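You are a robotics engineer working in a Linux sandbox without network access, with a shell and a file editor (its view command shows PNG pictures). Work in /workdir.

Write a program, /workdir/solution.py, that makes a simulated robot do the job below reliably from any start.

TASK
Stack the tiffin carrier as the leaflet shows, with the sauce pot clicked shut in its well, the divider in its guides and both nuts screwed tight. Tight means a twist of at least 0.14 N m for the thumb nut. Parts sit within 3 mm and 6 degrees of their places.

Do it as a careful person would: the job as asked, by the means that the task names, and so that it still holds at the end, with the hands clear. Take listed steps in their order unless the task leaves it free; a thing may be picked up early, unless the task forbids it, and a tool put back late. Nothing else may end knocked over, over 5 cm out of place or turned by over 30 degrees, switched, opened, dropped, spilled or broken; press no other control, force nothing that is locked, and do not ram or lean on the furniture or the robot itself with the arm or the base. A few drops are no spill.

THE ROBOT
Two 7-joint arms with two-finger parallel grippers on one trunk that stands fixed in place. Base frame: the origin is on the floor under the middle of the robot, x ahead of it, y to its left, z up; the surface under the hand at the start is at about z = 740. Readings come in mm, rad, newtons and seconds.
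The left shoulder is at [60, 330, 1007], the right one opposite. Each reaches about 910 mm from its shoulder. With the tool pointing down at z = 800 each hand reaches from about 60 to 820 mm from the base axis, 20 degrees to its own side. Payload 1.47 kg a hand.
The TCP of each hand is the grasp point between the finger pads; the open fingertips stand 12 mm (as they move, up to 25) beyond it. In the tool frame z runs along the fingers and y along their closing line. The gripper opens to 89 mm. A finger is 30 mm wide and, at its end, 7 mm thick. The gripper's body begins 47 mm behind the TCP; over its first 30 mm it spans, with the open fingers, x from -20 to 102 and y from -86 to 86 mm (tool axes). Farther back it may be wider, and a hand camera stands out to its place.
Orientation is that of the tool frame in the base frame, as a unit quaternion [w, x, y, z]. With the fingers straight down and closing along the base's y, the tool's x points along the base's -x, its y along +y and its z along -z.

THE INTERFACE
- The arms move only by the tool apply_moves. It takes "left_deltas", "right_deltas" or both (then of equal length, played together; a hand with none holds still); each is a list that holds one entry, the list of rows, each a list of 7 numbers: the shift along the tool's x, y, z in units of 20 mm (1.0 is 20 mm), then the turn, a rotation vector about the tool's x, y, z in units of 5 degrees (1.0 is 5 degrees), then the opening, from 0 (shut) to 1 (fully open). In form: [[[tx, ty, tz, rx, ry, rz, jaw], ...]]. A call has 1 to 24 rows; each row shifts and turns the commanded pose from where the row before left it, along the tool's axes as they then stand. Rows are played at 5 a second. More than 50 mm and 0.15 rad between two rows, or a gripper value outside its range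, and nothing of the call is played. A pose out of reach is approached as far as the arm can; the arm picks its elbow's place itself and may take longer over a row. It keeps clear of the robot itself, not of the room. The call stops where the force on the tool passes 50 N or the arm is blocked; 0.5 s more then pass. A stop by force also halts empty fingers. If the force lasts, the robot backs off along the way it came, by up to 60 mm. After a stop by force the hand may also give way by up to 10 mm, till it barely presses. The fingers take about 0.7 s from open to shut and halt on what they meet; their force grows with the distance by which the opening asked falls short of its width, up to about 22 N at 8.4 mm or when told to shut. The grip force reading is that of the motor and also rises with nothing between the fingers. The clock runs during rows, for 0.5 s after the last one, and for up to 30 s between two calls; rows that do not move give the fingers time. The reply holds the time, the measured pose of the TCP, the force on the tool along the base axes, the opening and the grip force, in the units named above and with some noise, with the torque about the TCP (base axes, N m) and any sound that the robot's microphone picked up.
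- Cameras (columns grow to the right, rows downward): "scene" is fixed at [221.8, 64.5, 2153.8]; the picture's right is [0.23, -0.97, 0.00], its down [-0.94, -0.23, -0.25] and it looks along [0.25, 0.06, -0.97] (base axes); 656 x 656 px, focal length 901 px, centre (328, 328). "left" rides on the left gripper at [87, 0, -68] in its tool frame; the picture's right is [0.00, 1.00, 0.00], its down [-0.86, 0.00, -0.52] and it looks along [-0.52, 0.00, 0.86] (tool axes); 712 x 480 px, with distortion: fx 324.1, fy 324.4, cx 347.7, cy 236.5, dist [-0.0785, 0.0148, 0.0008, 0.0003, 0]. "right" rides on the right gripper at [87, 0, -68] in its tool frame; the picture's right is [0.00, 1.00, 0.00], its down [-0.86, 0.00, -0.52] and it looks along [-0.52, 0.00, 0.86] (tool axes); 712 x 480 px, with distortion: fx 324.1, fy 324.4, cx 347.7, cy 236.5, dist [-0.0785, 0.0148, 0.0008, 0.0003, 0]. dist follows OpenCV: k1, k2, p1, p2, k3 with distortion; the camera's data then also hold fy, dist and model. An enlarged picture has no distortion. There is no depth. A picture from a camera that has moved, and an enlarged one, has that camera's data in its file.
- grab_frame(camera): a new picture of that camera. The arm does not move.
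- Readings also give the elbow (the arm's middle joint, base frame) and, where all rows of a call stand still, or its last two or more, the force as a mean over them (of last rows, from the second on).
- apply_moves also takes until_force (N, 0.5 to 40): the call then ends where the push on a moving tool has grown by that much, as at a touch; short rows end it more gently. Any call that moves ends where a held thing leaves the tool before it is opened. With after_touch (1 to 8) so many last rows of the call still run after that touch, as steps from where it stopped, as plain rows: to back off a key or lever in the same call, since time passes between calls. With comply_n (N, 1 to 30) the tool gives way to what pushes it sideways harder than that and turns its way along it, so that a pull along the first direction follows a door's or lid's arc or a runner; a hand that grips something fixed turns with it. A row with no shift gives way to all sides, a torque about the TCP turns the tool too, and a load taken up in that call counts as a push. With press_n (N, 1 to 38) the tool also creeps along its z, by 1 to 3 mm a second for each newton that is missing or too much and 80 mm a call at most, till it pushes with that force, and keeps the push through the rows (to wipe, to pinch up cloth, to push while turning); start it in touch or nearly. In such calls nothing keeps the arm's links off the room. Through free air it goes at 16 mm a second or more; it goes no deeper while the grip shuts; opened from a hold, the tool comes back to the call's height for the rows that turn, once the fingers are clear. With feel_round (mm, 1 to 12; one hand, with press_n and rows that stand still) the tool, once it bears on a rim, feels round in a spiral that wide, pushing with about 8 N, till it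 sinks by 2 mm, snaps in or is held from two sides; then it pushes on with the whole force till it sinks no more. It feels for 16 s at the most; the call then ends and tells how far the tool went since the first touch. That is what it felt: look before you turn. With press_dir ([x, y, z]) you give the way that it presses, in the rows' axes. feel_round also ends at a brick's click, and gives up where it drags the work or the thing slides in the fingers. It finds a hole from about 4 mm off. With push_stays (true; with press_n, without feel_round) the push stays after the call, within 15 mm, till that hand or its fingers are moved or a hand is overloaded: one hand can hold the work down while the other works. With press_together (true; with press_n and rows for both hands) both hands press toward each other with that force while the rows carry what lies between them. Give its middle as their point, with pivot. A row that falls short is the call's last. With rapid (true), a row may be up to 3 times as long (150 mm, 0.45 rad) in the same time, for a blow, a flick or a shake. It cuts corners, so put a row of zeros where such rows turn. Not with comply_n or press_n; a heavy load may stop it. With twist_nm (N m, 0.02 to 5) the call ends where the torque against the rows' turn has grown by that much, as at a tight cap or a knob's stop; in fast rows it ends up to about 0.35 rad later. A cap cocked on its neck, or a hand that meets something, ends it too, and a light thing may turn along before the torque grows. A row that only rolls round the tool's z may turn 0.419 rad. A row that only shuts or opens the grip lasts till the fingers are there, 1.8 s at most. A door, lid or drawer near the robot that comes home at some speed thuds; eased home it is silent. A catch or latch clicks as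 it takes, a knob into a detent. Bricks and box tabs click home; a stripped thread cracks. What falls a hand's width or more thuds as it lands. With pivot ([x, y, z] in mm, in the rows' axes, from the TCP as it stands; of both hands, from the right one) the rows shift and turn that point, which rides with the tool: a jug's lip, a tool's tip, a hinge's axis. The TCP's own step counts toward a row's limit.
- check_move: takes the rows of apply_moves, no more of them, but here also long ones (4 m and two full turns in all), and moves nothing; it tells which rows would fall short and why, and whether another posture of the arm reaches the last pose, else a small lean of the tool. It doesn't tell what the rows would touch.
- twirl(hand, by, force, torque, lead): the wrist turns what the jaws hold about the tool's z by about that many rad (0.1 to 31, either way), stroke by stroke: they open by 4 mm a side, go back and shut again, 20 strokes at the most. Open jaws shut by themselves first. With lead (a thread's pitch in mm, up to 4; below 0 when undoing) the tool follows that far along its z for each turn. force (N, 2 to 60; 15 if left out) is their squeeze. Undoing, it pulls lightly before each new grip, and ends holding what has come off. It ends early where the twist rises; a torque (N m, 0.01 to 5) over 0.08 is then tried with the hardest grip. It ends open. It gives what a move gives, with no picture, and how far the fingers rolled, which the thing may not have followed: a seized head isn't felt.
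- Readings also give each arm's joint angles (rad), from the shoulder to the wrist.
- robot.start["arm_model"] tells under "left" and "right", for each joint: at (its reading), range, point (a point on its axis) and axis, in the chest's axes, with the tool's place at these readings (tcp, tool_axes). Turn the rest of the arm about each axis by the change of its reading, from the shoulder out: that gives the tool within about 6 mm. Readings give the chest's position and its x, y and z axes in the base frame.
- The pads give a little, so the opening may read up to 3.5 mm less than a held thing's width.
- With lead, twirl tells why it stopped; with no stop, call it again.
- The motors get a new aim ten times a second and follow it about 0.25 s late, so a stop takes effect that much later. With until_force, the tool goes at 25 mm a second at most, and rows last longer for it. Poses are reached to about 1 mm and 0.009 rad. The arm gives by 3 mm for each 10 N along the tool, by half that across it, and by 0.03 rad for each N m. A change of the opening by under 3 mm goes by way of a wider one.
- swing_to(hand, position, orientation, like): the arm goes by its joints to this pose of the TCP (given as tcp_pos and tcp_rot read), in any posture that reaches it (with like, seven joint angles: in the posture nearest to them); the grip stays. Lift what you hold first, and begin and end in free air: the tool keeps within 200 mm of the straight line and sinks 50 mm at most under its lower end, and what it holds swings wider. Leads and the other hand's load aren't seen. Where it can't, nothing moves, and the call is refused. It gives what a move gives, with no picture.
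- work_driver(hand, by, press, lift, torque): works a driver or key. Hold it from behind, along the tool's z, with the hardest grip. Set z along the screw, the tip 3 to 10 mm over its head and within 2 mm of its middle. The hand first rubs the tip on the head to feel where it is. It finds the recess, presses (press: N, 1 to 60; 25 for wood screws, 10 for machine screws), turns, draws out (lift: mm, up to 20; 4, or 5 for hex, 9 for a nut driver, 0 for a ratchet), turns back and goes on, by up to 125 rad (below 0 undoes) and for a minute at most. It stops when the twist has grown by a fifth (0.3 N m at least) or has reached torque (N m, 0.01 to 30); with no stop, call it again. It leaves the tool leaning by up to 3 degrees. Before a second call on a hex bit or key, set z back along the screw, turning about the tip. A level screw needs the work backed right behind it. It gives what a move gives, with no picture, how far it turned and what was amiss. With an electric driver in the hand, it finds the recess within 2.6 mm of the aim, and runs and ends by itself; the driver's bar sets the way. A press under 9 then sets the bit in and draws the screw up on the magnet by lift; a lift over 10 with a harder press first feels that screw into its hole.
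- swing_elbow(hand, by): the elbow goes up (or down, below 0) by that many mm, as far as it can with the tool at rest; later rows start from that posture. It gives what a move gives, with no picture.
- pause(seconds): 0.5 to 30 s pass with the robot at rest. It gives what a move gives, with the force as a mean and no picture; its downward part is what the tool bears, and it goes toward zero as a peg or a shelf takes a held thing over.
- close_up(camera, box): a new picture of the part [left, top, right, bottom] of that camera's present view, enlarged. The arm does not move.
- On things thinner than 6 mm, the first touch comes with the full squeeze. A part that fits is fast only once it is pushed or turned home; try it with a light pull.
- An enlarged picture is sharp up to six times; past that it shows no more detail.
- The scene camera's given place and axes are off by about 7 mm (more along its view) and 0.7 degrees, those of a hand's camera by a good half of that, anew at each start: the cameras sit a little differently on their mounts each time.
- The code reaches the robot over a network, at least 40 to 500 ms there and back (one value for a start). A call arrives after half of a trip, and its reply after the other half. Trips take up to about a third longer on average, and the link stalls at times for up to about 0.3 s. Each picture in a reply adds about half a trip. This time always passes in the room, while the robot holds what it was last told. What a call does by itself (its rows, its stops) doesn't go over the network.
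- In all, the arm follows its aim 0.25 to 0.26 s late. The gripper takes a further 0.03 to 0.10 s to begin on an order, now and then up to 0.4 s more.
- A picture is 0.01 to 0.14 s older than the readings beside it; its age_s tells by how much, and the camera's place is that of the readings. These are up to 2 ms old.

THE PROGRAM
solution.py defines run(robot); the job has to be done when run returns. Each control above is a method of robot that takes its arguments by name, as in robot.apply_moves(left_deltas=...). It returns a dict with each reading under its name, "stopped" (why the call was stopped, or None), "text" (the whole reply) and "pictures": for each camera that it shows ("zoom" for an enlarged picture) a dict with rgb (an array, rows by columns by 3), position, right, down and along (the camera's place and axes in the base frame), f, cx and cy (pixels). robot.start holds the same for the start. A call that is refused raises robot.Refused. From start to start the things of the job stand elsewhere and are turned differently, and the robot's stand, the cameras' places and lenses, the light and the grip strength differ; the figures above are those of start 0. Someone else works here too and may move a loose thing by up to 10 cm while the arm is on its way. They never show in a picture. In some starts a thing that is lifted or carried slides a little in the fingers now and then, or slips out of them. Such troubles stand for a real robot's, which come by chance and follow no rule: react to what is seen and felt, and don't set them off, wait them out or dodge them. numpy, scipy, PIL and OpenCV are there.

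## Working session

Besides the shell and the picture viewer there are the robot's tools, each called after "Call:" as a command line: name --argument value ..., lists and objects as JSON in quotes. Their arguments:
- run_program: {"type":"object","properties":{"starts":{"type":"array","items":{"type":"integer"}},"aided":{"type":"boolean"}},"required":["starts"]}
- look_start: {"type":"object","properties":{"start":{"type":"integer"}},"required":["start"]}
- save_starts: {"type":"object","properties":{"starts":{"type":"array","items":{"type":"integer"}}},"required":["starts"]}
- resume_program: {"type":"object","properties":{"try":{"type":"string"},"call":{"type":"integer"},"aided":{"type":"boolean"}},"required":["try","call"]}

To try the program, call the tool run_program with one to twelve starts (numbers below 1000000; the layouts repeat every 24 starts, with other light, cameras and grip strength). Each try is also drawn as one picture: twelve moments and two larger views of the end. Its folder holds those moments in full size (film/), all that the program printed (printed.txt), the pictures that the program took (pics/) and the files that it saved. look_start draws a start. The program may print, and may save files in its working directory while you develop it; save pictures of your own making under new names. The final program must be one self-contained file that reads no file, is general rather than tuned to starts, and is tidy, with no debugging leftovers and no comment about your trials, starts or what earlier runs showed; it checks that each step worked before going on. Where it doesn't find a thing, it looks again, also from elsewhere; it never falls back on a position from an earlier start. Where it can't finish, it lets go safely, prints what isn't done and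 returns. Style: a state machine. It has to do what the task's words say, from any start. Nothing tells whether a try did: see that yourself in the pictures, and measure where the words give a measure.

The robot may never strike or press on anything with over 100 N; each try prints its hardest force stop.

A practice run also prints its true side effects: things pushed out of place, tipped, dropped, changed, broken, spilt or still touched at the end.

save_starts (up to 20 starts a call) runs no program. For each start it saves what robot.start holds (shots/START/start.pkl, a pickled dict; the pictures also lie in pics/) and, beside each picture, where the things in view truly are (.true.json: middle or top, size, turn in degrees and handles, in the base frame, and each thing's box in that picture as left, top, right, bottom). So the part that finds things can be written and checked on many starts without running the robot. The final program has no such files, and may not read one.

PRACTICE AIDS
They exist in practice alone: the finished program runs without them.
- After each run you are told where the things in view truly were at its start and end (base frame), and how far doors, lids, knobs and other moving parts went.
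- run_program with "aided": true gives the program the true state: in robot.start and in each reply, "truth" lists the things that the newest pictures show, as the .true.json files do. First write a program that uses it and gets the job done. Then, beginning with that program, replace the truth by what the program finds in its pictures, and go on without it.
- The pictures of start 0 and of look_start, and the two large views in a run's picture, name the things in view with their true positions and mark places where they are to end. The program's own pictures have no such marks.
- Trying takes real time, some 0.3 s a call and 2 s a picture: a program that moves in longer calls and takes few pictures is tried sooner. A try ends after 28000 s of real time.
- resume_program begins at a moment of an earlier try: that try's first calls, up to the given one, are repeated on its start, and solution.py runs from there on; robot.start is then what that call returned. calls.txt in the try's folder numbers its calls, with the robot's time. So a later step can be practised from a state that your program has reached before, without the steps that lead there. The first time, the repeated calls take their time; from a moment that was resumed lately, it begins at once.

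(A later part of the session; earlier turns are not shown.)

```bash
cd /workdir; cat src/d_room.py src/e_arm.py
```

```text
# ---------------------------------------------------------------------------------------- room

LOOSE_TOP = 48.0
LEAFLET_LEAN = 0.5


def carried(place, balls):
    """Balls, given as (x, y, z, radius) in the frame of a thing, with that thing at `place`."""
    return np.column_stack([moved(place, balls[:, :3]), balls[:, 3]])


def hand_balls(opening):
    """The gripper, its camera and the wrist as balls in the tool's frame."""
    half, tip = opening / 2, tip_reach(opening)
    knee_y, knee_z = np.interp(opening, (0, 45, 89), (43, 60, 74)), np.interp(opening, (0, 45, 89), (-44, -50, -66))
    balls = [(0, 0, -68, 22), (-42, 0, -95, 23), (92, 0, -76, 19), (74, 0, -90, 8), (60, 0, -100, 8),
             (46, 0, -110, 8), (0, 0, -175, 46), (0, 0, -215, 46), (0, 0, -250, 46)]
    for side in (-1, 1):
        balls += [(x, side * (half + 4), tip - 4, 4.5) for x in (-11, 0, 11)]
        balls += [(x, side * (half + 6), tip - back, 6.5) for x in (-9, 0, 9) for back in (14, 24, 34)]
        balls += [(0, side * (half + 9), tip - 48, 13), (0, side * knee_y, knee_z, 13),
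                  (0, side * (half + 9 + knee_y) / 2, (tip - 48 + knee_z) / 2, 12),
                  (0, side * 30, -68, 22), (0, side * 23, -95, 28), (0, side * 14, -130, 37)]
    return np.array(balls, float)


def load_balls(kind, hold):
    """A held part as balls in the tool's frame."""
    balls = []
    for x, radius, top in kind.bulk:
        size = min(radius, max(top / 2, 6))
        spots = ring(radius - size, top / 2, 12) if radius > size + 2 else np.array([[0, 0, top / 2]])
        balls += [(*centre, size) for centre in moved(hold, spots + X_AXIS * x)]
    return np.array(balls)


class Room:
    """What an arm must keep clear of: the wall, the leaflet, loose things and the carrier."""
    CELL = 4.0

    def __init__(self):
        self.cells = grid_points(WORK_X, WORK_Y, TABLE_Z, self.CELL)
        self.taken = np.zeros(self.cells.shape[:2], bool)
        self.gap_to_loose = self.gap_to_tall = np.full(self.taken.shape, 1e3)
        self.wall_y = WORK_Y[1]
        self.pillars = np.zeros((0, 4))

    def _table(self, view):
        """Which cells the view shows, and which of them as bare table."""
        rgb = ndimage.uniform_filter(view.sample(view.project(self.cells)), (2, 2, 1))
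        seen = view.shows(self.cells)
        return seen, seen & (view.likeness(rgb, 'table') > 0.3)

    def _gaps(self, mask):
        return ndimage.distance_transform_edt(~mask) * self.CELL - self.CELL / 2

    def find_wall(self, view):
        seen, table = self._table(view)
        ys = self.cells[0, :, 1]
        ends = (seen.sum(0) > 15) & (table.sum(0) < 0.15 * seen.sum(0)) & (ys > view.eye[1])
        if ends.any():
            self.wall_y = ys[ends][0]

    def note(self, views, within=None):
        """Take over what these views show of the table, or only the part (middle, radius) of it."""
        seen, table = (np.any(maps, 0) for maps in zip(*map(self._table, views)))
        if within is not None:
            seen &= np.linalg.norm(self.cells[..., :2] - within[0][:2], axis=-1) < within[1]
        self.taken[seen] = ndimage.binary_opening(~table, np.ones((2, 2)))[seen]
        self.gap_to_loose = self._gaps(self.taken)

    def find_leaflet(self, views):
        """Mark the wide patches at the back of the table as tall."""
        table = np.any([self._table(view)[1] for view in views], 0)
        back = ~ndimage.binary_opening(table, np.ones((4, 4))) & (self.cells[..., 0] > 800)
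        tall = ndimage.binary_opening(np.pad(back, ((0, 30), (0, 0)), 'edge'), np.ones((30, 36)))[:-30]
        self.gap_to_tall = self._gaps(tall & (self.cells[..., 1] < self.wall_y - 30))

    def is_open_table(self, point):
        """Whether a loose part could stand here."""
        x, y = point[:2]
        return (self._lookup(self.gap_to_tall, x, y) > 0 and y < self.wall_y
                and all(np.hypot(x - px, y - py) > radius for px, py, radius, _ in self.pillars))

    def clear(self, kind, place, view):
        """Forget the patch that this part covers in the view, so that the fingers may go there."""
        margin = 24.0 if kind is DIVIDER else 9.0
        for x, radius, top in kind.bulk:
            for z in (0, top / 2, top):
                middle = moved(place, [x, 0, z])
                scale = (view.eye[2] - TABLE_Z) / (view.eye[2] - middle[2])
                shadow = view.eye + scale * (middle - view.eye)
                self.taken &= np.linalg.norm(self.cells - shadow, axis=-1) > scale * radius + margin
        self.gap_to_loose = self._gaps(self.taken)

    def set_carrier(self, frame, stacked):
        """Let the frame and the parts on it, given as (kind, pose), stand in the way."""
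        self.pillars = np.array([(*moved(place, [x, 0, 0])[:2], radius, place[2, 3] + top)
                                 for kind, place in [(FRAME, frame), *stacked] for x, radius, top in kind.bulk])

    def _lookup(self, gaps, x, y):
        rows = np.clip(np.rint((x - WORK_X[0]) / self.CELL).astype(int), 0, gaps.shape[0] - 1)
        columns = np.clip(np.rint((y - WORK_Y[0]) / self.CELL).astype(int), 0, gaps.shape[1] - 1)
        return gaps[rows, columns]

    def free_round(self, points):
        """The width of bare table round each point."""
        x, y = points[..., 0], points[..., 1]
        gaps = [self._lookup(self.gap_to_loose, x, y), self.wall_y - y]
        gaps += [np.hypot(x - px, y - py) - radius for px, py, radius, _ in self.pillars]
        return np.minimum.reduce(gaps)

    def gap(self, balls, loose=True, lowest_pillar=0.0):
        """The least gap between the room and balls given as (x, y, z, radius)."""
        x, y, z, radii = balls.T
        gaps = [self.wall_y - y, self._lookup(self.gap_to_tall, x - LEAFLET_LEAN * (z - TABLE_Z), y)]
        if loose:
            gaps.append(np.maximum(self._lookup(self.gap_to_loose, x, y), z - TABLE_Z - LOOSE_TOP))
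        for px, py, radius, top in self.pillars[self.pillars[:, 3] > lowest_pillar]:
            beside, above = np.hypot(x - px, y - py) - radius, z - top
            gaps.append(np.hypot(np.maximum(beside, 0), np.maximum(above, 0)))
        return float((np.minimum.reduce(gaps) - radii).min())

    def clearance(self, tools, balls, **options):
        """The least gap round balls that ride on the tool, at any of these poses."""
        return self.gap(np.vstack([carried(tool, balls) for tool in tools]), **options)

# ---------------------------------------------------------------------------------------- arms

FULL_OPENING = 89.0
RELEASE = 8.0
CRUISE_Z = 1025.0
LONGEST_REACH = 641.0
SWING_GAPS = np.array([25.0, 15.0])
FROM_ABOVE, ASLANT = (31, 20, 42, 10, 53, 0, 64), (-10, 72, 0, 64)
PARKED = {'left': ((330, 320, 1060), -0.5), 'right': ((270, -480, 1060), 1.1)}
JOINT_AXES = np.array([Z_AXIS, Y_AXIS] * 3 + [Z_AXIS])
FLANGE_TO_TOOL = np.diag([-1.0, -1.0, 1.0])
# The left forearm as balls, from the wrist back along z; the right one is its mirror image.
FOREARM = np.array([(0, -30, 0, 43), (0, 0, 0, 45), (0, 50, 0, 44), (0, 45, -60, 42), (0, 25, -120, 45),
                    (0, 0, -180, 48)], float)


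def euler_zyz(rotation):
    return np.array([np.arctan2(rotation[1, 2], rotation[0, 2]), np.arccos(np.clip(rotation[2, 2], -1, 1)),
                     np.arctan2(rotation[2, 1], -rotation[2, 0])])


class Linkage:
    """The kinematics of one arm, from the robot's own model of it."""

    def __init__(self, model, chest):
        place, points, axes = np.eye(4), [], []
        for point, axis, angle in zip(np.array(model['point']), unit(np.array(model['axis'])), model['at']):
            points.append(moved(place, point))
            axes.append(place[:3, :3] @ axis)
            place = place @ pose(point - turn(-angle * axis) @ point, turn(-angle * axis))
        self.shoulder = np.array(chest) + points[1]
        self.upper, self.fore = points[3] - points[1], points[5] - points[3]
        self.hand = moved(place, model['tcp']) - points[5]
        self.signs = np.sign((np.array(axes) * JOINT_AXES).sum(1))
        self.low, self.high = np.array(model['range']).T
        self.outward = np.sign(self.shoulder[1])

    def forward(self, joints):
        """The tool's pose, and the elbow and the forearm as balls."""
        turns = list(itertools.accumulate(map(turn, JOINT_AXES * (self.signs * joints)[:, None]), np.matmul))
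        elbow = self.shoulder + turns[2] @ self.upper
        wrist = elbow + turns[3] @ self.fore
        balls = np.vstack([[*elbow + 100 * self.outward * turns[3][:, 1], 45],
                           carried(pose(wrist, turns[4]), FOREARM * [1, self.outward, 1, 1])])
        return pose(wrist + turns[5] @ self.hand, turns[6] @ FLANGE_TO_TOOL), balls

    def nudged(self, joints, position):
        """A posture near this one that brings the tool toward a position."""
        for _ in range(6):
            here, *beside = (self.forward(joints + step)[0][:3, 3] for step in 1e-4 * np.eye(8, 7, -1))
            step = np.linalg.pinv((beside - here).T / 1e-4) @ (position - here)
            joints = np.clip(joints + np.clip(step, -0.2, 0.2), self.low + 0.2, self.high - 0.2)
        return joints

    def stretch(self, tool):
        """About how far the wrist is from the shoulder at this pose."""
        along = tool[:3, 2]
        way = tool[:3, 3] - self.hand[2] * along - self.shoulder
        level = unit(way * [1, 1, 0])
        return np.linalg.norm(way + self.hand[0] * unit(level - (level @ along) * along))

    def solve(self, tool, swivel):
        """The posture that reaches a pose with the elbow swung in from the top by `swivel`, or None."""
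        if self.stretch(tool) > LONGEST_REACH + 4:
            return None
        along, upper, fore = tool[:3, 2], np.linalg.norm(self.upper), np.linalg.norm(self.fore)
        way = tool[:3, 3] - self.hand[2] * along - self.shoulder
        forearm = unit(way * [1, 1, 0])
        for _ in range(10):
            wrist = way + self.hand[0] * unit(forearm - (forearm @ along) * along)
            length, ray = min(np.linalg.norm(wrist), upper + fore - 1), unit(wrist)
            up = unit(Z_AXIS - ray[2] * ray)
            bend = np.cos(swivel) * up - np.sin(swivel) * self.outward * np.cross(up, ray)
            share = (upper ** 2 - fore ** 2 + length ** 2) / (2 * length)
            elbow = share * ray + np.sqrt(max(upper ** 2 - share ** 2, 0)) * bend
            hinge = np.cross(bend, ray)
            forearm = turn(-hinge * np.arctan2(self.fore[0], self.fore[2])) @ unit(wrist - elbow)
        spine = turn(-hinge * np.arctan2(self.upper[0], self.upper[2])) @ unit(elbow)
        upper_arm = np.column_stack([np.cross(hinge, spine), hinge, spine])
        bent = np.arctan2(forearm @ upper_arm[:, 0], forearm @ spine) % (2 * np.pi)
        at_wrist = euler_zyz((upper_arm @ turn(Y_AXIS * bent)).T @ tool[:3, :3] @ FLANGE_TO_TOOL)
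        if np.linalg.norm(wrist) > LONGEST_REACH or at_wrist[1] < 0.35 or abs(at_wrist[0]) > 1.8:
            return None
        at_shoulder = euler_zyz(upper_arm)
        # Of the shoulder's two mirror postures always the same is taken, so that swings stay small.
        if np.cos(at_shoulder[0] - np.arctan2(way[1], way[0]) + (self.outward > 0) * np.pi / 2) < 0:
            at_shoulder = wrap(at_shoulder * [1, -1, 1] + [np.pi, 0, np.pi])
        joints = self.signs * np.r_[at_shoulder, bent, at_wrist]
        return joints if (joints > self.low + 0.2).all() and (joints < self.high - 0.2).all() else None


class Camera:
    """A hand's camera: where it sits, how it renders colour, and its pictures."""

    def __init__(self, robot, arm):
        self.robot, self.name, self.arm = robot, arm.side, arm
        self.shot = robot.start['pictures'][arm.side]
        given = pose(self.shot['position'], np.column_stack([self.shot[k] for k in ('right', 'down', 'along')]))
        self.mount = inverse(arm.tool) @ given
        self.neutral, self.calibrated = (0.0, 0.0), False
        self.neutral = neutral_tint(self.view(self.shot))

    def view(self, shot):
        tool = self.arm.tool
        return View(shot, tool @ self.mount, self.neutral, tool, self.arm.width)

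    def aimed(self, target, distance, heading, lean):
        """The tool's pose at which this camera looks at a point from that far."""
        rotation = tool_down(heading, lean, heading)
        return pose(target - rotation @ (self.mount[:3, 3] + distance * self.mount[:3, 2]), rotation)

    def wide(self):
        self.arm.rest()
        return self.view(self.robot.grab_frame(camera=self.name)['pictures'][self.name])

    def close(self, points, margin):
        """An enlarged picture of these points with `margin` mm round them."""
        self.arm.rest()
        whole = self.view(self.shot)
        pixels = whole.project(points)
        spare = margin * whole.focal[0] / np.maximum(whole.depth(points), 30)[:, None]
        low, high = np.maximum((pixels - spare).min(0), 0), np.minimum((pixels + spare).max(0), whole.size)
        size = whole.size * np.clip(((high - low) / whole.size).max(), 1 / 6, 1)
        corner = np.clip((low + high - size) / 2, 0, whole.size - size)
        box = [int(round(value)) for value in (*corner, *(corner + size))]
        return self.view(self.robot.close_up(camera=self.name, box=box)['pictures']['zoom'])

    def of(self, edges, place, margin=8.0):
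        """An enlarged picture of a model's edges."""
        return self.close(edge_points(edges, place, (self.arm.tool @ self.mount)[:3, 3]), margin)


@dataclass
class Readings:
    """The robot's newest readings, shared by both arms, and the number of snaps heard so far."""
    values: dict
    snaps: int = 0


@dataclass
class Load:
    """A part in the fingers: its pose in the tool's frame, that pose as the camera reads it, its width."""
    kind: Kind
    hold: np.ndarray
    seen: np.ndarray
    width: float


class Arm:
    """One arm with its gripper and camera."""

    def __init__(self, robot, side, readings, room):
        self.robot, self.side, self.readings, self.room = robot, side, readings, room
        self.linkage = Linkage(robot.start['arm_model'][side], robot.start['chest position'])
        self.swivels = (30 * DEG, 50 * DEG, 70 * DEG) if side == 'left' else (0.0, -20 * DEG)
        self.opening = FULL_OPENING
        self.load = None
        self.at_rest = True
        self.aim = self.tool
        self.camera = Camera(robot, self)

    def reading(self, name):
        return np.array(self.readings.values[f'{self.side}_{name}'], float)

    @property
    def tool(self):
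        return pose(self.reading('tcp_pos'), Rotation.from_quat(np.roll(self.reading('tcp_rot'), -1)).as_matrix())

    @property
    def width(self):
        return float(self.reading('width'))

    @property
    def holds_load(self):
        return self.load is not None and self.width > 0.6 * self.load.width

    @property
    def balls(self):
        hand = hand_balls(max(self.width, self.opening))
        return hand if self.load is None else np.vstack([hand, load_balls(self.load.kind, self.load.hold)])

    def call(self, control, **arguments):
        """Use one of the robot's controls, keep its readings, and return why it stopped, if it did."""
        try:
            reply = getattr(self.robot, control)(**arguments)
        except self.robot.Refused as refusal:
            raise NoWay(f'the {self.side} arm refused a move: {refusal}') from None
        self.readings.values, self.at_rest = reply, control == 'pause'
        self.readings.snaps += any(line.startswith('heard') and ('snap' in line or 'click' in line)
                                   for line in reply['text'].splitlines())
        if not self.at_rest:
            self.aim = self.tool
        return reply['stopped']

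    def rest(self):
        if not self.at_rest:
            self.call('pause', seconds=0.5)

    def twist(self):
        """The torque that holds the tool back from turning clockwise, as a mean of three readings."""
        torques = [self.reading('ft_torque')[2]]
        for _ in range(2):
            self.call('pause', seconds=0.5)
            torques.append(self.reading('ft_torque')[2])
        return float(np.mean(torques))

    def play(self, path, **options):
        """Move through these poses, one row each; return why the move stopped, if it did.

        Rows start from the commanded pose, which the measured one scatters round; `aim` keeps track of it.
        """
        rows = []
        for before, after in zip([self.aim, *path], path):
            step = inverse(before) @ after
            row = [*(step[:3, 3] / 20), *(rotvec_of(step) / (5 * DEG)), self.opening / FULL_OPENING]
            rows.append([round(float(value), 6) for value in row])
        for first in range(0, len(rows), 24):
            stop = self.call('apply_moves', **{f'{self.side}_deltas': [rows[first:first + 24]]}, **options)
            if stop:
                return stop
        if 'comply_n' not in options and 'press_n' not in options:
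            self.keep_aim(path[-1])
        return None

    def keep_aim(self, commanded):
        miss = np.linalg.norm(commanded[:3, 3] - self.tool[:3, 3])
        if miss < 8:
            self.aim = between(commanded, self.tool, 0.15 / max(miss, 1))

    def line(self, goal, step, start=None):
        start = self.aim if start is None else start
        count = max(np.linalg.norm(goal[:3, 3] - start[:3, 3]) / step,
                    np.linalg.norm(rotvec_of(inverse(start) @ goal)) / min(0.12, 0.01 * step), 1)
        count = int(np.ceil(count))
        return [between(start, goal, (k + 1) / count) for k in range(count)]

    def glide(self, *goals, step=25.0):
        """Move along straight lines through free air."""
        path = []
        for goal in goals:
            path += self.line(goal, step, path[-1] if path else None)
        stop = self.play(path)
        if stop:
            raise Trouble(f'the {self.side} hand was stopped: {stop}')

    def grip(self, opening):
        self.opening = float(np.clip(opening, 0, FULL_OPENING))
        self.play([self.aim] * 2)

    def wall_gap(self, joints):
        _, y, _, radii = self.linkage.forward(joints)[1].T
        return self.room.wall_y - (y + radii).max()

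    def arm_gap(self, postures):
        """The least gap round the elbow and the forearm in these postures; -inf if one is missing."""
        if any(joints is None for joints in postures):
            return -np.inf
        return self.room.gap(np.vstack([self.linkage.forward(joints)[1] for joints in postures]))

    def posture(self, tool):
        """Joint angles for a pose that keep the arm off the wall, or None."""
        for swivel in self.swivels:
            joints = self.linkage.solve(tool, swivel)
            if joints is not None and self.wall_gap(joints) > 22:
                return joints
        return None

    def column(self, tool):
        """Poses from this one up to cruising height, drawn in as far as the arm's reach demands."""
        poses = [tool]
        limit = max(self.linkage.stretch(tool), LONGEST_REACH - 12)
        while poses[-1][2, 3] < CRUISE_Z - 1:
            higher = raised(poses[-1], min(25.0, CRUISE_Z - poses[-1][2, 3]))
            while self.linkage.stretch(higher) > limit + 2:
                higher = shifted(higher, 2 * unit((self.linkage.shoulder - higher[:3, 3]) * [1, 1, 0]))
            poses.append(higher)
        return poses

    def rise(self):
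        poses = self.column(self.tool)[1:]
        if poses:
            self.glide(*poses, step=30)

    def _gaps(self, *postures):
        """The least gaps round the hand and round the arm in these postures."""
        tools = [self.linkage.forward(joints)[0] for joints in postures]
        return np.array([self.room.clearance(tools, self.balls), self.arm_gap(postures)])

    def _swing_is_safe(self, start, end):
        postures = np.linspace(start, end, 25)
        places = np.array([self.linkage.forward(joints)[0][:3, 3] for joints in postures])
        strays = np.linalg.norm(places - np.linspace(places[0], places[-1], len(places)), axis=1)
        return (strays.max() < 120 and places[:, 2].min() > min(places[0, 2], places[-1, 2]) - 35
                and (self._gaps(*postures) > np.minimum(SWING_GAPS, self._gaps(start, end) - 3)).all())

    def _route(self, start, end, depth=0):
        """Postures to swing through from one to another, each swing checked against the room."""
        if self._swing_is_safe(start, end):
            return [end]
        mirrored = start[1] * end[1] < 0 and abs(start[0] - end[0]) > 1.5
        # The shoulder changes between its mirror postures while the upper arm stands nearly upright.
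        for inward in (0.0, 0.25, 0.5) if mirrored and depth == 0 else ():
            total = end[0] + end[2] - inward * self.linkage.outward * self.linkage.signs[0]
            roll = (start[6] + end[6]) / 2
            vias = [np.array([first, np.copysign(0.1, second), total - first, 1.8, 0, np.pi - 1.8, roll])
                    for first, second in (start[:2], end[:2])]
            if (self._gaps(*vias) > SWING_GAPS).all() and all(map(self._swing_is_safe, [start, *vias], [*vias, end])):
                return [*vias, end]
        halfway = self.linkage.forward((start + end) / 2)[0]
        first, last = (self.linkage.forward(joints)[0][:3, 3] for joints in (start, end))
        middle = (first + last) / 2
        middle[2] = max(middle[2], CRUISE_Z)
        roomy = np.array([480, 0.5 * self.linkage.shoulder[1], 1060])
        vias = [self.posture(pose(middle + share * (roomy - middle), halfway[:3, :3])) for share in (0.0, 0.5, 1.0)]
        for via in [self.linkage.nudged((start + end) / 2, middle), *vias] if depth < 3 else ():
            if via is None or (self._gaps(via) <= SWING_GAPS).any():
                continue
            before = self._route(start, via, depth + 1)
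            after = None if before is None else self._route(via, end, depth + 1)
            if after is not None:
                return before + after
        return None

    def swing(self, goal):
        """Go to a pose through free air by the joints."""
        end = self.posture(goal)
        route = None if end is None else self._route(self.reading('joint angles'), end)
        if route is None:
            raise NoWay(f'the {self.side} arm has no clear way to {np.round(goal[:3, 3])}')
        for joints in route:
            tool = goal if joints is end else self.linkage.forward(joints)[0]
            stop = self.call('swing_to', hand=self.side, position=tool[:3, 3].tolist(), like=joints.tolist(),
                             orientation=np.roll(Rotation.from_matrix(tool[:3, :3]).as_quat(), 1).tolist())
            if stop:
                raise Trouble(f'the {self.side} arm was stopped: {stop}')
            if joints is not end and np.abs(self.reading('joint angles') - joints).max() > 1:
                raise NoWay(f'the {self.side} arm has not taken the posture that its way needs')
        self.keep_aim(goal)

    def travel(self, goal):
        """Rise, swing over and come down to a pose."""
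        self.rise()
        column = self.column(goal)
        self.swing(column[-1])
        if len(column) > 1:
            self.glide(*column[-2::-1], step=30)

    def reach_any(self, tools, move):
        """Move to the first of these poses that there is a way to; returns whether there was one."""
        for tool in tools:
            with contextlib.suppress(NoWay):
                move(tool)
                return True
        return False

    def bearing(self, point):
        way = point - self.linkage.shoulder
        return np.arctan2(way[1], way[0])

    def can_be_at(self, tool, gap=15.0):
        """Whether the arm reaches this pose from above with room to spare."""
        if self.arm_gap([self.posture(tool)]) < 20:
            return False
        column = self.column(tool)
        return self.posture(column[-1]) is not None and self.room.clearance(column, self.balls) > gap

    def viewpoints(self, target, distance=380, leans=FROM_ABOVE):
        """Poses from which the camera looks at a point, past the load if there is one."""
        shifts = [(0, 0, 0)]
        if self.load is not None:
            shifts = [(-50, side * 170, 0) for side in (-1, 1) if side * self.load.hold[1, 3] > -20]
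        for lean, swerve, shift in itertools.product(leans, (0, 40, -40, 80, -80, 120, -120), shifts):
            tool = self.camera.aimed(target, distance, self.bearing(target) + swerve * DEG, lean * DEG) @ pose(shift)
            if self.can_be_at(tool, 25):
                yield tool

    def looks(self, target, distance=380, leans=FROM_ABOVE):
        """Wide views of a point, from one viewpoint after another."""
        self.rise()
        if self.load is None and self.opening < FULL_OPENING:
            self.grip(FULL_OPENING)
        tools = self.viewpoints(target, distance, leans)
        while self.reach_any(tools, self.travel):
            yield self.past_load(self.camera.wide())

    def calibrate_camera(self, tin):
        """Correct the camera's mount from pictures of a tin taken from all round."""
        views, camera = [], self.camera
        middle = tin[:3, 3] + Z_AXIS * TIN_HEIGHT
        self.rise()
        for number, swerve in enumerate(np.linspace(-140, 140, 8) * DEG):
            leans = (0, 15, 30) if number % 2 else (35, 20, 5)
            distances = (200, 250, 300) if number % 4 < 2 else (320, 260, 200)
            tools = (camera.aimed(middle, distance, self.bearing(middle) + swerve, lean * DEG)
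                     for lean in leans for distance in distances)
            if self.reach_any((tool for tool in tools if self.can_be_at(tool, 30)), self.swing):
                views.append(camera.of(tin_edges, tin, 22))
        if len(views) < 4 or calibrate(views, tin) < 0.8:
            raise Trouble(f'the {self.side} camera could not be calibrated')
        camera.mount, camera.calibrated = inverse(views[0].tool) @ views[0].camera, True

    def park(self):
        place, heading = PARKED[self.side]
        self.travel(pose(place, tool_down(heading)))

    def lower(self, goal, step, force, **options):
        """Move toward a pose till something is touched; returns whether it was."""
        start = self.aim
        stop = self.play(self.line(goal, step), until_force=force, **options)
        if stop and not options:
            way = goal[:3, 3] - start[:3, 3]
            self.keep_aim(between(start, goal, (self.tool[:3, 3] - start[:3, 3]) @ way / (way @ way)))
        self.expect_load()
        return bool(stop)

    def rub(self, radius, force):
        """Circle round the present pose under a light push, so that a caught part finds its way in."""
        middle = self.aim
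        circles = np.vstack([ring(radius / 2, 0, 6), ring(radius, 0, 8), ring(radius, 0, 8), np.zeros((2, 3))])
        self.play([shifted(middle, offset) for offset in circles], press_n=force)
        self.expect_load()

    def roll(self, middle, angle, row, **options):
        """Turn the tool about its z, by `row` a row, till it stands at `angle` to the pose `middle`.

        Returns whether it was stopped.
        """
        rest = angle - yaw_of(inverse(middle) @ self.aim)
        angles = np.linspace(0, rest, int(abs(rest) / row) + 2)[1:]
        return bool(self.play([self.aim @ level_pose((0, 0, 0), part) for part in angles], **options))

    def expect_load(self):
        if self.load is not None and not self.holds_load:
            raise Trouble(f'the {self.load.kind.name} has left the fingers')

    def past_load(self, view):
        """The view with what the hand's load covers counted as hidden."""
        if self.load is not None:
            view.hide(moved(view.tool @ self.load.hold, self.load.kind.outline))
        return view
```

```bash
cd /workdir; cat src/f_plan.py
```

```text
# ------------------------------------------------------------------------------------ planning

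RIGHT_ARM_LIMIT = 80.0


@dataclass
class Pick:
    """A way to take a part: by which arm, with which grip, and where the tool sits on the part.

    `tip` is how the closing fingers tip the part, and `relayed` whether it has to be set down
    nearer and taken anew before it can go onto the carrier.
    """
    arm: Arm
    grip: Grip
    on_part: np.ndarray
    tip: np.ndarray
    relayed: bool = False

    @property
    def opening(self):
        return min(self.grip.width + 2 * self.grip.margin, FULL_OPENING)

    def hover(self, place, back=55.0):
        tool = place @ self.on_part @ pose((0, 0, -back))
        while self.arm.linkage.stretch(tool) > LONGEST_REACH - 6 and back > 0:
            tool = shifted(tool, 3 * unit((self.arm.linkage.shoulder - tool[:3, 3]) * [1, 1, 0]))
            back -= 3
        return tool

    def room_at(self, place):
        """The least gap round the arm and the open hand on the way down to the part; -inf if out of reach."""
        arm, tool = self.arm, place @ self.on_part
        if arm.posture(tool) is None:
            return -np.inf
        column = arm.column(self.hover(place))
        way = [between(tool, column[0], share) for share in (0, 0.25, 0.5, 0.75)] + column
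        return min(arm.arm_gap([arm.posture(stage) for stage in (tool, column[0], column[-1])]),
                   arm.room.clearance(way, hand_balls(self.opening)))


def ease(arm, tool):
    """How comfortable a pose is for the arm: away from full stretch and from its wrist's stop."""
    joints = arm.posture(tool)
    if joints is None:
        return -np.inf
    return -max(0, arm.linkage.stretch(tool) - 600) / 8 - 3 * max(0, abs(joints[6]) - 2.2) - 0.3 * abs(joints[6])


def best_pick(arm, place, grips, lean=0.0, skew=0.0, spare=5.0, failed=()):
    """The roomiest and easiest pick that leans by `lean` along the pads and `skew` across them, or None.

    It leaves `spare` mm round the arm and of its reach, and is unlike the tool poses that `failed`.
    """
    rated = []
    for grip, roll in itertools.product(grips, {skew, -skew}):
        tip = pose((0, 0, 6)) @ pose(rotation=turn(X_AXIS * roll)) @ pose((0, 0, -6))
        for pick in (Pick(arm, grip, tip @ on_part, tip) for on_part in grip.tools(lean)):
            tool, gap = place @ pick.on_part, pick.room_at(place)
            if (gap > spare and arm.linkage.stretch(tool) < LONGEST_REACH - spare
                    and not any(alike(tool, other, 10, 20 * DEG) for other in failed)):
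                rated.append((ease(arm, tool) + min(gap, 15), pick))
    return max(rated, key=lambda entry: entry[0])[1] if rated else None


def picks(left, right, kind, place, failed):
    """The ways to take a part, the plainest first.

    The divider does not stand by itself, so the left hand leans as far as it must to take it.
    """
    if kind is DIVIDER:
        tries = [(left, kind.grips, lean, skew, False) for skew in (0, 2, 4, 6, 9, 12, 16) for lean in (0, 10, 20, 30)]
    else:
        tries = [(left, kind.grips[:1], 0, 0, False)]
        arms = (left, right) if place[1, 3] < RIGHT_ARM_LIMIT else (left,)
        tries += [(arm, kind.grips, lean, 0, True) for lean in range(0, 55, 10) for arm in arms]
    for spare, (arm, grips, lean, skew, relayed) in itertools.product((4.0, 0.0), tries):
        pick = best_pick(arm, place, grips, lean * DEG, skew * DEG, spare, failed)
        if pick is not None:
            pick.relayed = relayed
            yield pick


def free_place(pick, assembler, kind, place):
    """A spot near `place` where this pick can set the part down and the assembling arm can take it."""
    leftmost = 420 if pick.arm is assembler else RIGHT_ARM_LIMIT
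    points = grid_points((380, 720), (-160, leftmost), TABLE_Z, 20).reshape(-1, 3)
    width = assembler.room.free_round(points) - min(kind.radius, 60)
    span = np.linalg.norm((points - assembler.linkage.shoulder)[:, :2], axis=1)
    merit = np.minimum(width, 45) - np.linalg.norm(points - place[:3, 3], axis=1) / 10
    merit[(width < 10) | (span > 660)] = -np.inf
    for index in np.argsort(-merit)[:min(60, np.isfinite(merit).sum())]:
        for swerve in (0, 25, -25, 50, -50, 90, -90):
            target = level_pose(points[index], yaw_of(place) + swerve * DEG)
            if (assembler.room.free_round(moved(target, kind.outline)).min() > 7 and pick.room_at(target) > 6
                    and best_pick(assembler, target, kind.grips[:1])):
                return target
    return None


def seats(step, base):
    """All poses at which a step's part sits right on the thing at `base`."""
    middle = moved(level_pose(base[:3, 3], yaw_of(base)), [step.x, 0, 0])
    turns = np.arange(24) * 15 * DEG if step.kind.round else (0, np.pi)
    return [level_pose([*middle[:2], TABLE_Z + step.z], yaw_of(base) + step.yaw + extra) for extra in turns]


def over_posts(seat, load):
    """The tool's pose that holds its load straight over a seat, clear of the posts and the handle."""
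    height = HANDLE_Z + HANDLE.height + 10 if load.kind is NUT else POST_TOP + 14
    return raised(seat, TABLE_Z + height - seat[2, 3]) @ inverse(load.hold)


def best_seat(arm, step, base):
    """The seat that leaves the hand most room beside the posts."""
    rated = []
    for seat in seats(step, base):
        tool, top = seat @ inverse(arm.load.hold), over_posts(seat, arm.load)
        comfort = min(ease(arm, tool), ease(arm, top))
        if comfort > -np.inf:
            way = [between(tool, top, share) for share in np.linspace(0, 1, 12)]
            gap = np.inf if step.kind is NUT else arm.room.clearance(
                way, hand_balls(arm.load.width + RELEASE), loose=False, lowest_pillar=TABLE_Z + POST_TOP - 1)
            if gap > 1:
                rated.append((comfort + min(gap, 15), seat))
    if not rated:
        raise Trouble(f'the hand cannot bring the {step.kind.name} to its seat as it holds it')
    return max(rated, key=lambda entry: entry[0])[1]


def lookouts(arm, top, edges, base):
    """Up to three poses near `top` that together show the model at `base` past the hand's load."""
    options = []
    for back, aside in itertools.product((0, 45, 90, -45), (0, -60, 60, -120, 120, -170, 170)):
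        tool = shifted(top, -back * unit(top[:3, 0] * [1, 1, 0]) + aside * top[:3, 1] * [1, 1, 0])
        view = arm.past_load(View(arm.camera.shot, tool @ arm.camera.mount, tool=tool, opening=arm.width))
        shown = view.shows(edge_points(edges, base, view.eye), 12)
        shares = np.array([part.mean() for part in np.array_split(shown, 12)])
        options.append((shares, np.hypot(back, aside) / 2500, tool))
    chosen, covered = [], np.zeros(12)
    while len(chosen) < 3 and covered.mean() < 0.8:
        options.sort(key=lambda option: option[1] - np.maximum(option[0], covered).mean())
        shares, _, tool = next((option for option in options if arm.can_be_at(option[2], 8)), (covered, 0, None))
        if np.maximum(shares, covered).mean() < covered.mean() + 0.1:
            break
        chosen.append(tool)
        covered = np.maximum(shares, covered)
    if not chosen:
        raise Trouble('the hand finds no place to look at the carrier from')
    return chosen


def likeliest(points):
    """One point for each cluster of sightings, the most often seen first."""
    clusters = []
    for point in points:
        near = [cluster for cluster in clusters if np.linalg.norm(cluster[0] - point) < 30]
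        if near:
            near[0].append(point)
        else:
            clusters.append([point])
    return [np.mean(cluster, 0) for cluster in sorted(clusters, key=len, reverse=True)]
```

```bash
cd /workdir; sed -n 1,270p src/g_job.py
```

```text
# ------------------------------------------------------------------------------- state machine

STATIONS = [np.array([x, y, TABLE_Z])
            for x, y in ((620, 330), (520, 60), (700, -85), (740, 180), (400, 330), (400, -60))]
TRIES_PER_STEP = 9
STROKES_PER_TRY = 30
HALF_STROKE = 1.2
# Twists in N m: where a nut begins to bear, what it is tightened to, and the least that will do.
TWIST_SNUG, TWIST_AIM, TWIST_LEAST = 0.15, 0.23, 0.17


class State(Enum):
    SURVEY = auto()
    CALIBRATE = auto()
    FIND_CARRIER = auto()
    FIND_PART = auto()
    PICK = auto()
    SET_DOWN = auto()
    ALIGN = auto()
    ENTER = auto()
    SEAT = auto()
    SCREW = auto()
    TIGHTEN = auto()
    CHECK = auto()
    RETAKE = auto()
    RECOVER = auto()
    GIVE_UP = auto()
    FINISH = auto()
    DONE = auto()


class Job:
    """The state machine. Each state is a method that returns the next state."""

    def __init__(self, robot):
        self.room = Room()
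        self.readings = Readings(robot.start)
        self.left, self.right = (Arm(robot, side, self.readings, self.room) for side in ('left', 'right'))
        self.arm = self.left
        self.sighted = {}
        self.stacked = []
        self.failed_picks = []
        self.frame = self.place = self.pick = self.spot = self.mouth = self.seat = self.released = None
        self.troubles = 0
        self.state = State.SURVEY

    @property
    def step(self):
        return STEPS[len(self.stacked)]

    def run(self):
        while self.state is not State.DONE:
            try:
                self.state = getattr(self, 'state_' + self.state.name.lower())()
            except Trouble as trouble:
                print(f'{self.state.name}: {trouble}')
                self.state = self.after(trouble)
        for step in STEPS[len(self.stacked):]:
            print(f'Not done: the {step.kind.name}')

    def after(self, trouble):
        """The state to go on with when the present one has run into trouble."""
        self.troubles += 1
        if self.state is State.PICK:
            self.failed_picks.append(self.place @ self.pick.on_part)
        if self.state in (State.GIVE_UP, State.FINISH):
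            return State(self.state.value + 1)
        return State.GIVE_UP if self.troubles >= TRIES_PER_STEP else trouble.remedy or State.RECOVER

    def step_done(self, place):
        self.stacked.append((self.step.kind, place))
        self.set_frame(self.frame)
        self.troubles, self.failed_picks = 0, []

    def use(self, arm):
        if arm is not self.arm:
            self.arm.park()
            self.arm = arm

    # ---- looking

    def look_down(self, point, distance=380):
        for view in self.arm.looks(point, distance):
            self.room.note([view], (point, 0.6 * distance))
            return view
        raise Trouble(f'the hand cannot look at {np.round(point)}')

    def measure(self, kind, guess, slack, edges=None, screens=()):
        """The exact pose of a part that stands level near `guess`, or None if it isn't there."""
        camera = self.arm.camera
        view = self.arm.past_load(camera.of(edges or kind.edges, guess, slack + 4))
        view.screens = screens
        place, agreement = fit_level(view, kind, guess, slack, edges)
        if not camera.calibrated:
            agreement = max(agreement, fit_roughly(view, kind, place, slack)[1])
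        return place if agreement > 0.55 else None

    def sight(self, view, kind):
        """Rough poses of what may be this part, where the hand can have a closer look."""
        roughs = spot_carrier(view, self.stacked) if kind is FRAME and self.stacked else spot(view, kind)
        return [rough for rough in roughs if (kind is FRAME or self.room.is_open_table(rough[:3, 3]))
                and next(self.arm.viewpoints(rough[:3, 3]), None) is not None]

    def identify(self, tin):
        """Which tin stands at this pose. They differ by their outsides, which show only from aslant."""
        for view in itertools.islice(self.arm.looks(tin[:3, 3], leans=ASLANT), 3):
            kind = tin_colour(view, tin, 0.3)
            if kind is not None:
                return kind
        return None

    def locate(self, kind, edges=None):
        """Look where a part was last seen, then all over the table; return its pose and the view."""
        others = []
        for point in [*self.sighted[kind], *STATIONS]:
            view = self.look_down(point)
            for rough in sorted(self.sight(view, kind), key=lambda place: np.linalg.norm(place[:3, 3] - point)):
                if any(np.linalg.norm(rough[:3, 3] - other) < 30 for other in others):
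                    continue
                if np.linalg.norm(rough[:3, 3] - point) > 40:
                    point, view = rough[:3, 3], self.look_down(rough[:3, 3])
                place = self.measure(kind, rough, 10, edges)
                if place is None:
                    continue
                found = self.identify(place) if kind in TINS else kind
                if found is not None:
                    self.note_sighting(found, place[:3, 3])
                if found is kind:
                    return place, view
                others.append(place[:3, 3])
                self.forget_sighting(kind, place[:3, 3])
        raise Trouble(f'the {kind.name} is nowhere to be seen')

    def forget_sighting(self, kind, point):
        self.sighted[kind] = [other for other in self.sighted[kind] if np.linalg.norm(other - point) > 30]

    def note_sighting(self, kind, point):
        self.forget_sighting(kind, point)
        self.sighted[kind].insert(0, point)

    # ---- the carrier

    def place_of(self, kind):
        return next(place for other, place in self.stacked if other is kind)

    @property
    def top_tin(self):
        return [place for kind, place in self.stacked if kind in TINS][-1]

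    @property
    def screens(self):
        """The posts and the wall of the top tin, which may hide some of a part."""
        posts = [(*moved(self.frame, [x, 0, 0])[:2], POST_RADIUS + 1, TABLE_Z + POST_TOP + 1)
                 for x in (-POST_X, POST_X)]
        if not self.stacked:
            return posts
        return [*posts, (*self.top_tin[:2, 3], TIN_INSIDE - 1, self.top_tin[2, 3] + TIN_HEIGHT + 1)]

    def set_frame(self, frame):
        """Take over a new pose of the frame; what is stacked on it has moved along."""
        if self.stacked:
            frame = level_pose(frame[:3, 3], yaw_of(self.frame) + wrap(yaw_of(frame) - yaw_of(self.frame), np.pi))
            self.stacked = [(kind, frame @ inverse(self.frame) @ place) for kind, place in self.stacked]
        self.frame = frame
        self.sighted[FRAME] = [frame[:3, 3]]
        self.room.set_carrier(frame, self.stacked)

    def posts(self, eye):
        """The edges of the posts that bear no nut, where they stand out of the stack."""
        tops = [place[2, 3] - TABLE_Z + (BAR_TOP if kind is HANDLE else TIN_HEIGHT + 4)
                for kind, place in self.stacked if kind in (*TINS, HANDLE)]
        bare = [step.x for step in STEPS[len(self.stacked):] if step.kind is NUT]
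        return post_edges(eye, max([28, *tops]) + 2, bare)

    def carrier_edges(self, eye):
        """The edges that show best from above: the top rim, and the ears or the handle's bar."""
        if not self.stacked:
            return frame_edges(eye)
        kinds, z = [kind for kind, _ in self.stacked], self.top_tin[2, 3] - TABLE_Z
        rim = arc(56, LID_Z + 6, 'cream', 70) if LID in kinds else arc(TIN_INSIDE, z + TIN_HEIGHT, 'cream', 80)
        size = (42, 81, 12, HANDLE_Z + BAR_TOP) if HANDLE in kinds else (61, 80, 11, z + EAR_TOP)
        return [rim, *lug(-1, *size, holed=False), *lug(1, *size, holed=False)]

    def guide(self):
        """The model and the pose of the thing that leads this step's part to its seat."""
        step = self.step
        if step.guide is not FRAME:
            return step.guide.edges, self.place_of(step.guide)
        if step.kind is NUT:
            return (lambda eye: post_edges(eye, NUT_Z + 2, [step.x])), self.frame
        return self.posts, self.frame

    # ---- the part in the fingers

    def take_hold(self, kind, place):
        """Measure how the fingers hold a part while it still stands on the table."""
        view = self.arm.camera.of(kind.edges, place, 8)
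        place, agreement = fit_level(view, kind, place, 4)
        if agreement < 0.45:
            raise Trouble(f'the {kind.name} does not sit in the fingers as planned')
        hold = inverse(view.tool) @ place
        self.arm.load = Load(kind, hold, read_hold(view, kind, hold, 1)[0], self.arm.width)

    def check_hold(self):
        """Look whether the part has slid in the fingers, and take that over; returns whether it shows.

        The camera sees the divider edge on, which tells too little.
        """
        arm, load = self.arm, self.arm.load
        arm.rest()
        arm.expect_load()
        if load.kind is DIVIDER:
            return True
        view = arm.camera.of(load.kind.edges, arm.tool @ load.seen, 10)
        view.screens = self.screens
        seen, agreement = follow_hold(view, load.kind, load.seen)
        if seen is not load.seen:
            load.hold, load.seen = seen @ inverse(load.seen) @ load.hold, seen
        return agreement > 0.45

    def ease_down(self, place, height, leeway, force):
        """Lower the part slowly to a height over a place, and rub it free where it catches.

        Returns whether it has come within `leeway` of that height.
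        """
        for radius in (1.5, 2.5, 2.5, None):
            self.arm.lower(self.over(place, height), 1, force, comply_n=2)
            if self.height_over(place) < height + leeway:
                return True
            if radius:
                self.arm.rub(radius, 2)
        return False

    def let_go(self, spare):
        arm = self.arm
        arm.grip(arm.load.width + spare)
        self.released, arm.load = arm.load, None
        arm.glide(arm.aim @ pose((0, 0, -45)), step=12)

    def set_down(self, spot):
        arm, kind = self.arm, self.arm.load.kind
        arm.travel(self.over(spot, 60))
        self.check_hold()
        early = arm.lower(self.over(spot, 22 if kind is DIVIDER else 8), 5, 5)
        # A part that has slid far down in the fingers stands on the table already at that touch.
        if (not early or self.check_hold()) and not self.ease_down(spot, -5, 14, 2.5):
            raise Trouble(f'something stands where the {kind.name} is to be set down')
        self.note_sighting(kind, spot[:3, 3])
        self.let_go(2 * self.pick.grip.margin)

    def withdraw(self):
        """Take the hand up and away: with its load if it still has one, else open."""
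        arm = self.arm
        arm.rest()
        if not arm.holds_load:
            arm.load = None
            arm.grip(max(arm.opening, arm.width + RELEASE))
        elif arm.tool[2, 3] < CRUISE_Z - 40:
            arm.lower(raised(arm.tool, min(CRUISE_Z - 40 - arm.tool[2, 3], 150)), 5, 10, comply_n=2)
        arm.rise()

    def over(self, place, height):
        """The tool's pose that holds its load so high over a place."""
        return raised(place, height) @ inverse(self.arm.load.hold)

    def height_over(self, place):
        return (self.arm.tool @ self.arm.load.hold)[2, 3] - place[2, 3]
```

```bash
cd /workdir; sed -n 270,530p src/g_job.py
```

```text
    def find_nut(self, height, slack):
        """The pose of the nut under the open fingers, expected so high over its seat."""
        guess = raised(self.seat, height)
        view = self.arm.camera.of(nut_edges, guess, slack + 8)
        nut, agreement = fit([view], nut_edges, guess, freedom(np.eye(3), (slack, slack, 5)))
        if agreement < 0.6:
            raise Trouble('the nut is not seen on its post', None if self.state is State.RETAKE else State.RETAKE)
        self.seat = shifted(self.seat, (nut - guess)[:3, 3] * [1, 1, 0])
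        return nut

    def free_nut(self, height):
        """Open the fingers just off the nut, expected so high over its seat; returns its pose."""
        self.arm.grip(self.released.width + 6)
        return self.find_nut(max(height, 0), 3)

    # ---- states

    def state_survey(self):
        self.room.find_wall(self.left.camera.view(self.left.camera.shot))
        self.right.park()
        self.left.park()
        views = [self.look_down(point, 400) for point in STATIONS[:3]]
        self.room.find_leaflet(views)
        self.room.note(views)
        for kind in {FRAME, *(step.kind for step in STEPS)}:
            roughs = [(view, rough) for view in views for rough in self.sight(view, kind)]
            if kind in TINS:
                roughs = [(view, rough) for view, rough in roughs if tin_colour(view, rough)] or roughs
            self.sighted[kind] = likeliest([rough[:3, 3] for _, rough in roughs])
        self.set_frame(self.locate(FRAME)[0])
        return State.CALIBRATE

    def state_calibrate(self):
        for arm, kind in ((self.left, GREEN_TIN), (self.right, PINK_TIN)):
            if not arm.camera.calibrated:
                self.use(self.left)
                tin = self.locate(kind)[0]
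                self.use(arm)
                arm.calibrate_camera(tin)
        return State.FIND_CARRIER

    def state_find_carrier(self):
        self.use(self.left)
        self.set_frame(self.locate(FRAME, self.carrier_edges)[0])
        return State.FIND_PART if self.arm.load is None else State.ALIGN

    def state_find_part(self):
        self.use(self.left)
        kind = self.step.kind
        self.place, view = self.locate(kind)
        if view.share(moved(self.frame, ring(50, 0)), 'table') > 0.3:
            raise Trouble('the carrier has been moved')
        self.room.clear(kind, self.place, view)
        for self.pick in picks(self.left, self.right, kind, self.place, self.failed_picks):
            if not self.pick.relayed:
                return State.PICK
            self.spot = free_place(self.pick, self.left, kind, self.place)
            if self.spot is not None:
                self.room.clear(kind, self.place, self.look_down(self.spot[:3, 3]))
                self.spot = free_place(self.pick, self.left, kind, self.place)
            if self.spot is not None:
                return State.PICK
        raise Trouble(f'the {kind.name} is out of reach')

    def state_pick(self):
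        arm, pick, kind = self.pick.arm, self.pick, self.step.kind
        self.use(arm)
        arm.grip(pick.opening)
        arm.travel(pick.hover(self.place))
        place = self.measure(kind, self.place, 4)
        if place is None:
            raise Trouble(f'the {kind.name} is no longer where it was')
        self.place, tool = place, place @ pick.on_part
        arm.glide(tool @ pose((0, 0, -35)), step=15)
        if arm.lower(tool, 5, 6) or not alike(arm.tool, tool, 6, 4 * DEG):
            raise Trouble(f'the fingers met something beside the {kind.name}')
        arm.grip(0)
        if not -4 < arm.width - pick.grip.width < 2 + 30 * tilt_of(pick.tip) or arm.width < 1:
            raise Trouble(f'the fingers closed to {arm.width} mm on the {kind.name}')
        self.take_hold(kind, place @ pick.tip)
        self.forget_sighting(kind, place[:3, 3])
        arm.glide(shifted(arm.aim, 25 * (place @ pick.tip)[:3, 2]), step=8)
        return State.SET_DOWN if pick.relayed else State.ALIGN

    def state_set_down(self):
        self.set_down(self.spot)
        return State.FIND_PART

    def state_align(self):
        arm, step = self.arm, self.step
        edges, guide = self.guide()
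        seat = best_seat(arm, step, guide)
        first, *others = lookouts(arm, over_posts(seat, arm.load), edges, guide)
        arm.travel(first)
        if not self.check_hold():
            raise Trouble(f'the {step.kind.name} hangs askew in the fingers')
        views = [arm.past_load(arm.camera.of(edges, guide, 8))]
        for tool in others:
            arm.glide(tool)
            views.append(arm.past_load(arm.camera.of(edges, guide, 8)))
        freedoms = freedom(np.eye(3), (3, 3, 0)) if step.kind is NUT else on_table(step.guide, 3)
        guide, agreement = fit(views, edges, guide, freedoms)
        if agreement < 0.4:
            raise Trouble(f'the {step.guide.name} is not where it was', State.FIND_CARRIER)
        if step.guide is FRAME:
            self.set_frame(guide)
        self.mouth = min(seats(step, guide), key=lambda other: abs(wrap(yaw_of(other) - yaw_of(seat))))
        self.seat = self.mouth
        if step.nests:
            below, agreement = fit(views, tin_edges, self.place_of(step.nests), on_table(step.nests, 2))
            offset = (below[:3, 3] - self.mouth[:3, 3]) * [1, 1, 0]
            if agreement > 0.5:
                self.seat = shifted(self.mouth, offset / max(1, np.linalg.norm(offset)))
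        arm.glide(over_posts(self.mouth, arm.load))
        return State.ENTER

    def state_enter(self):
        """Bring the part into its guide and down to a little over its seat."""
        arm, step = self.arm, self.step
        arm.glide(self.over(self.mouth, min(step.entry + 25, POST_TOP + 14 - step.z)),
                  self.over(self.mouth, step.entry + 8), step=15)
        self.check_hold()
        if step.entry < 12:
            return State.SEAT
        arm.glide(self.over(self.mouth, step.entry + 4), step=4)
        entered = self.ease_down(self.mouth, step.entry - 7, 4, step.push)
        self.check_hold()
        highest = self.height_over(self.mouth) + step.kind.radius * tilt_of(arm.tool @ arm.load.hold)
        if not entered or highest > step.entry - 2:
            raise Trouble(f'the {step.kind.name} does not find its way in')
        lowest, leeway = (THREAD_RUN - 4, 7) if step.kind is NUT else (8, step.leeway)
        if not self.ease_down(self.mouth, lowest, leeway, step.push):
            raise Trouble(f'the {step.kind.name} sticks on its way down')
        return State.SCREW if step.kind is NUT else State.SEAT

    def state_seat(self):
        """Push the part home, and let go of it only when it is there."""
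        arm, step = self.arm, self.step
        snaps = self.readings.snaps
        for radius in (None, 1.5, None, 2.5):
            if radius:
                arm.rub(radius, 2)
            else:
                arm.lower(self.over(self.seat, max(self.height_over(self.seat), 6)), 1, 3)
            arm.lower(self.over(self.seat, -6 - step.push / 2), 1, step.push)
            self.check_hold()
            if self.readings.snaps > snaps or -3 - step.leeway < self.height_over(self.seat) < step.leeway:
                self.let_go(RELEASE)
                return State.CHECK
        raise Trouble(f'the {step.kind.name} does not come to rest on its seat')

    def state_screw(self):
        """Turn the nut down its thread, stroke by stroke, till it bears on the handle's bar.

        Short strokes keep the elbow in, and a small opening keeps the fingers off the handle.
        """
        arm = self.arm
        height, middle, jams = self.height_over(self.seat), arm.aim, 0
        self.released, arm.load = arm.load, None
        for _ in range(STROKES_PER_TRY):
            stiff = arm.roll(middle, HALF_STROKE, 0.14, twist_nm=TWIST_SNUG)
            jammed = stiff and height > 2
            if jammed:
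                arm.roll(middle, -HALF_STROKE, 0.14)
            nut = self.free_nut(height - 0.3)
            height, jams = nut[2, 3] - self.seat[2, 3], jams + jammed
            if jams > 3:
                raise Trouble('the nut jams on its thread', State.RETAKE)
            sunk = (arm.tool @ self.released.hold)[2, 3] - nut[2, 3]
            if sunk > 1:
                arm.glide(raised(arm.aim, -sunk))
            arm.roll(middle, -HALF_STROKE, 0.4)
            arm.grip(0)
            if abs(arm.width - self.released.width) > 3:
                raise Trouble('the fingers have missed the nut', State.RETAKE)
            if stiff and not jammed:
                return State.TIGHTEN
        raise Trouble('the nut does not come down its thread', State.RETAKE)

    def state_tighten(self):
        """Turn the nut on in small steps, feeling the twist after each, so that the carrier stays put."""
        arm, start, twist = self.arm, self.arm.aim, 0.0
        for angle in np.arange(1, 17) * 0.08:
            arm.roll(start, angle, 0.05)
            twist = max(twist, arm.twist())
            if twist > TWIST_AIM:
                break
        nut = self.free_nut(0)
        if twist < TWIST_LEAST:
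            raise Trouble(f'the nut has taken a twist of only {twist:.2f} N m', State.RETAKE)
        arm.glide(arm.aim @ pose((0, 0, -45)), step=12)
        self.step_done(nut)
        return State.FIND_CARRIER if len(self.stacked) < len(STEPS) else State.FINISH

    def state_check(self):
        """Look whether the part sits in its seat now that the fingers are off it."""
        arm, kind = self.arm, self.step.kind
        arm.glide(raised(arm.tool, 25), step=15)
        elsewhere = itertools.islice(arm.looks(self.seat[:3, 3], 300), 2)
        while True:
            place = self.measure(kind, self.seat, 3, screens=self.screens)
            if place is not None and np.linalg.norm(place[:3, 3] - self.seat[:3, 3]) < 2.5:
                self.step_done(place)
                return State.FIND_PART
            if next(elsewhere, None) is None:
                raise Trouble(f'the {kind.name} does not sit in its seat', State.RETAKE)

    def state_retake(self):
        """Take a part again that has not come to rest in its seat."""
        arm, load, is_nut = self.arm, self.released, self.step.kind is NUT
        arm.grip(load.width + RELEASE)
        arm.travel(raised(self.seat, 35) @ inverse(load.hold))
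        place = self.find_nut(THREAD_RUN / 2, 10) if is_nut else self.seat
        arm.lower(place @ inverse(load.hold), 3, 4)
        arm.grip(0)
        arm.load = load
        self.check_hold()
        return State.SCREW if is_nut else State.SEAT

    def state_recover(self):
        """Get the hand free, so that the step can begin anew."""
        self.withdraw()
        load = self.arm.load
        if self.frame is None:
            return State.SURVEY
        if load is None:
            return State.FIND_CARRIER if self.right.camera.calibrated else State.CALIBRATE
        if not self.pick.relayed and self.troubles % 2 and self.check_hold():
            return State.FIND_CARRIER
        self.spot = self.place if load.kind is DIVIDER else free_place(self.pick, self.left, load.kind, self.place)
        if self.spot is None:
            raise Trouble(f'there is no free spot to set the {load.kind.name} down')
        return State.SET_DOWN

    def state_give_up(self):
        """Put what the hand holds back where it was taken from."""
        self.withdraw()
        if self.arm.load is not None:
            self.set_down(self.place)
        return State.FINISH

    def state_finish(self):
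        arm = self.arm
        if arm.holds_load:
            arm.lower(raised(arm.tool, TABLE_Z - arm.tool[2, 3]), 5, 3)
            self.let_go(RELEASE)
        arm.load = None
        arm.park()
        return State.DONE


def run(robot):
    Job(robot).run()
```

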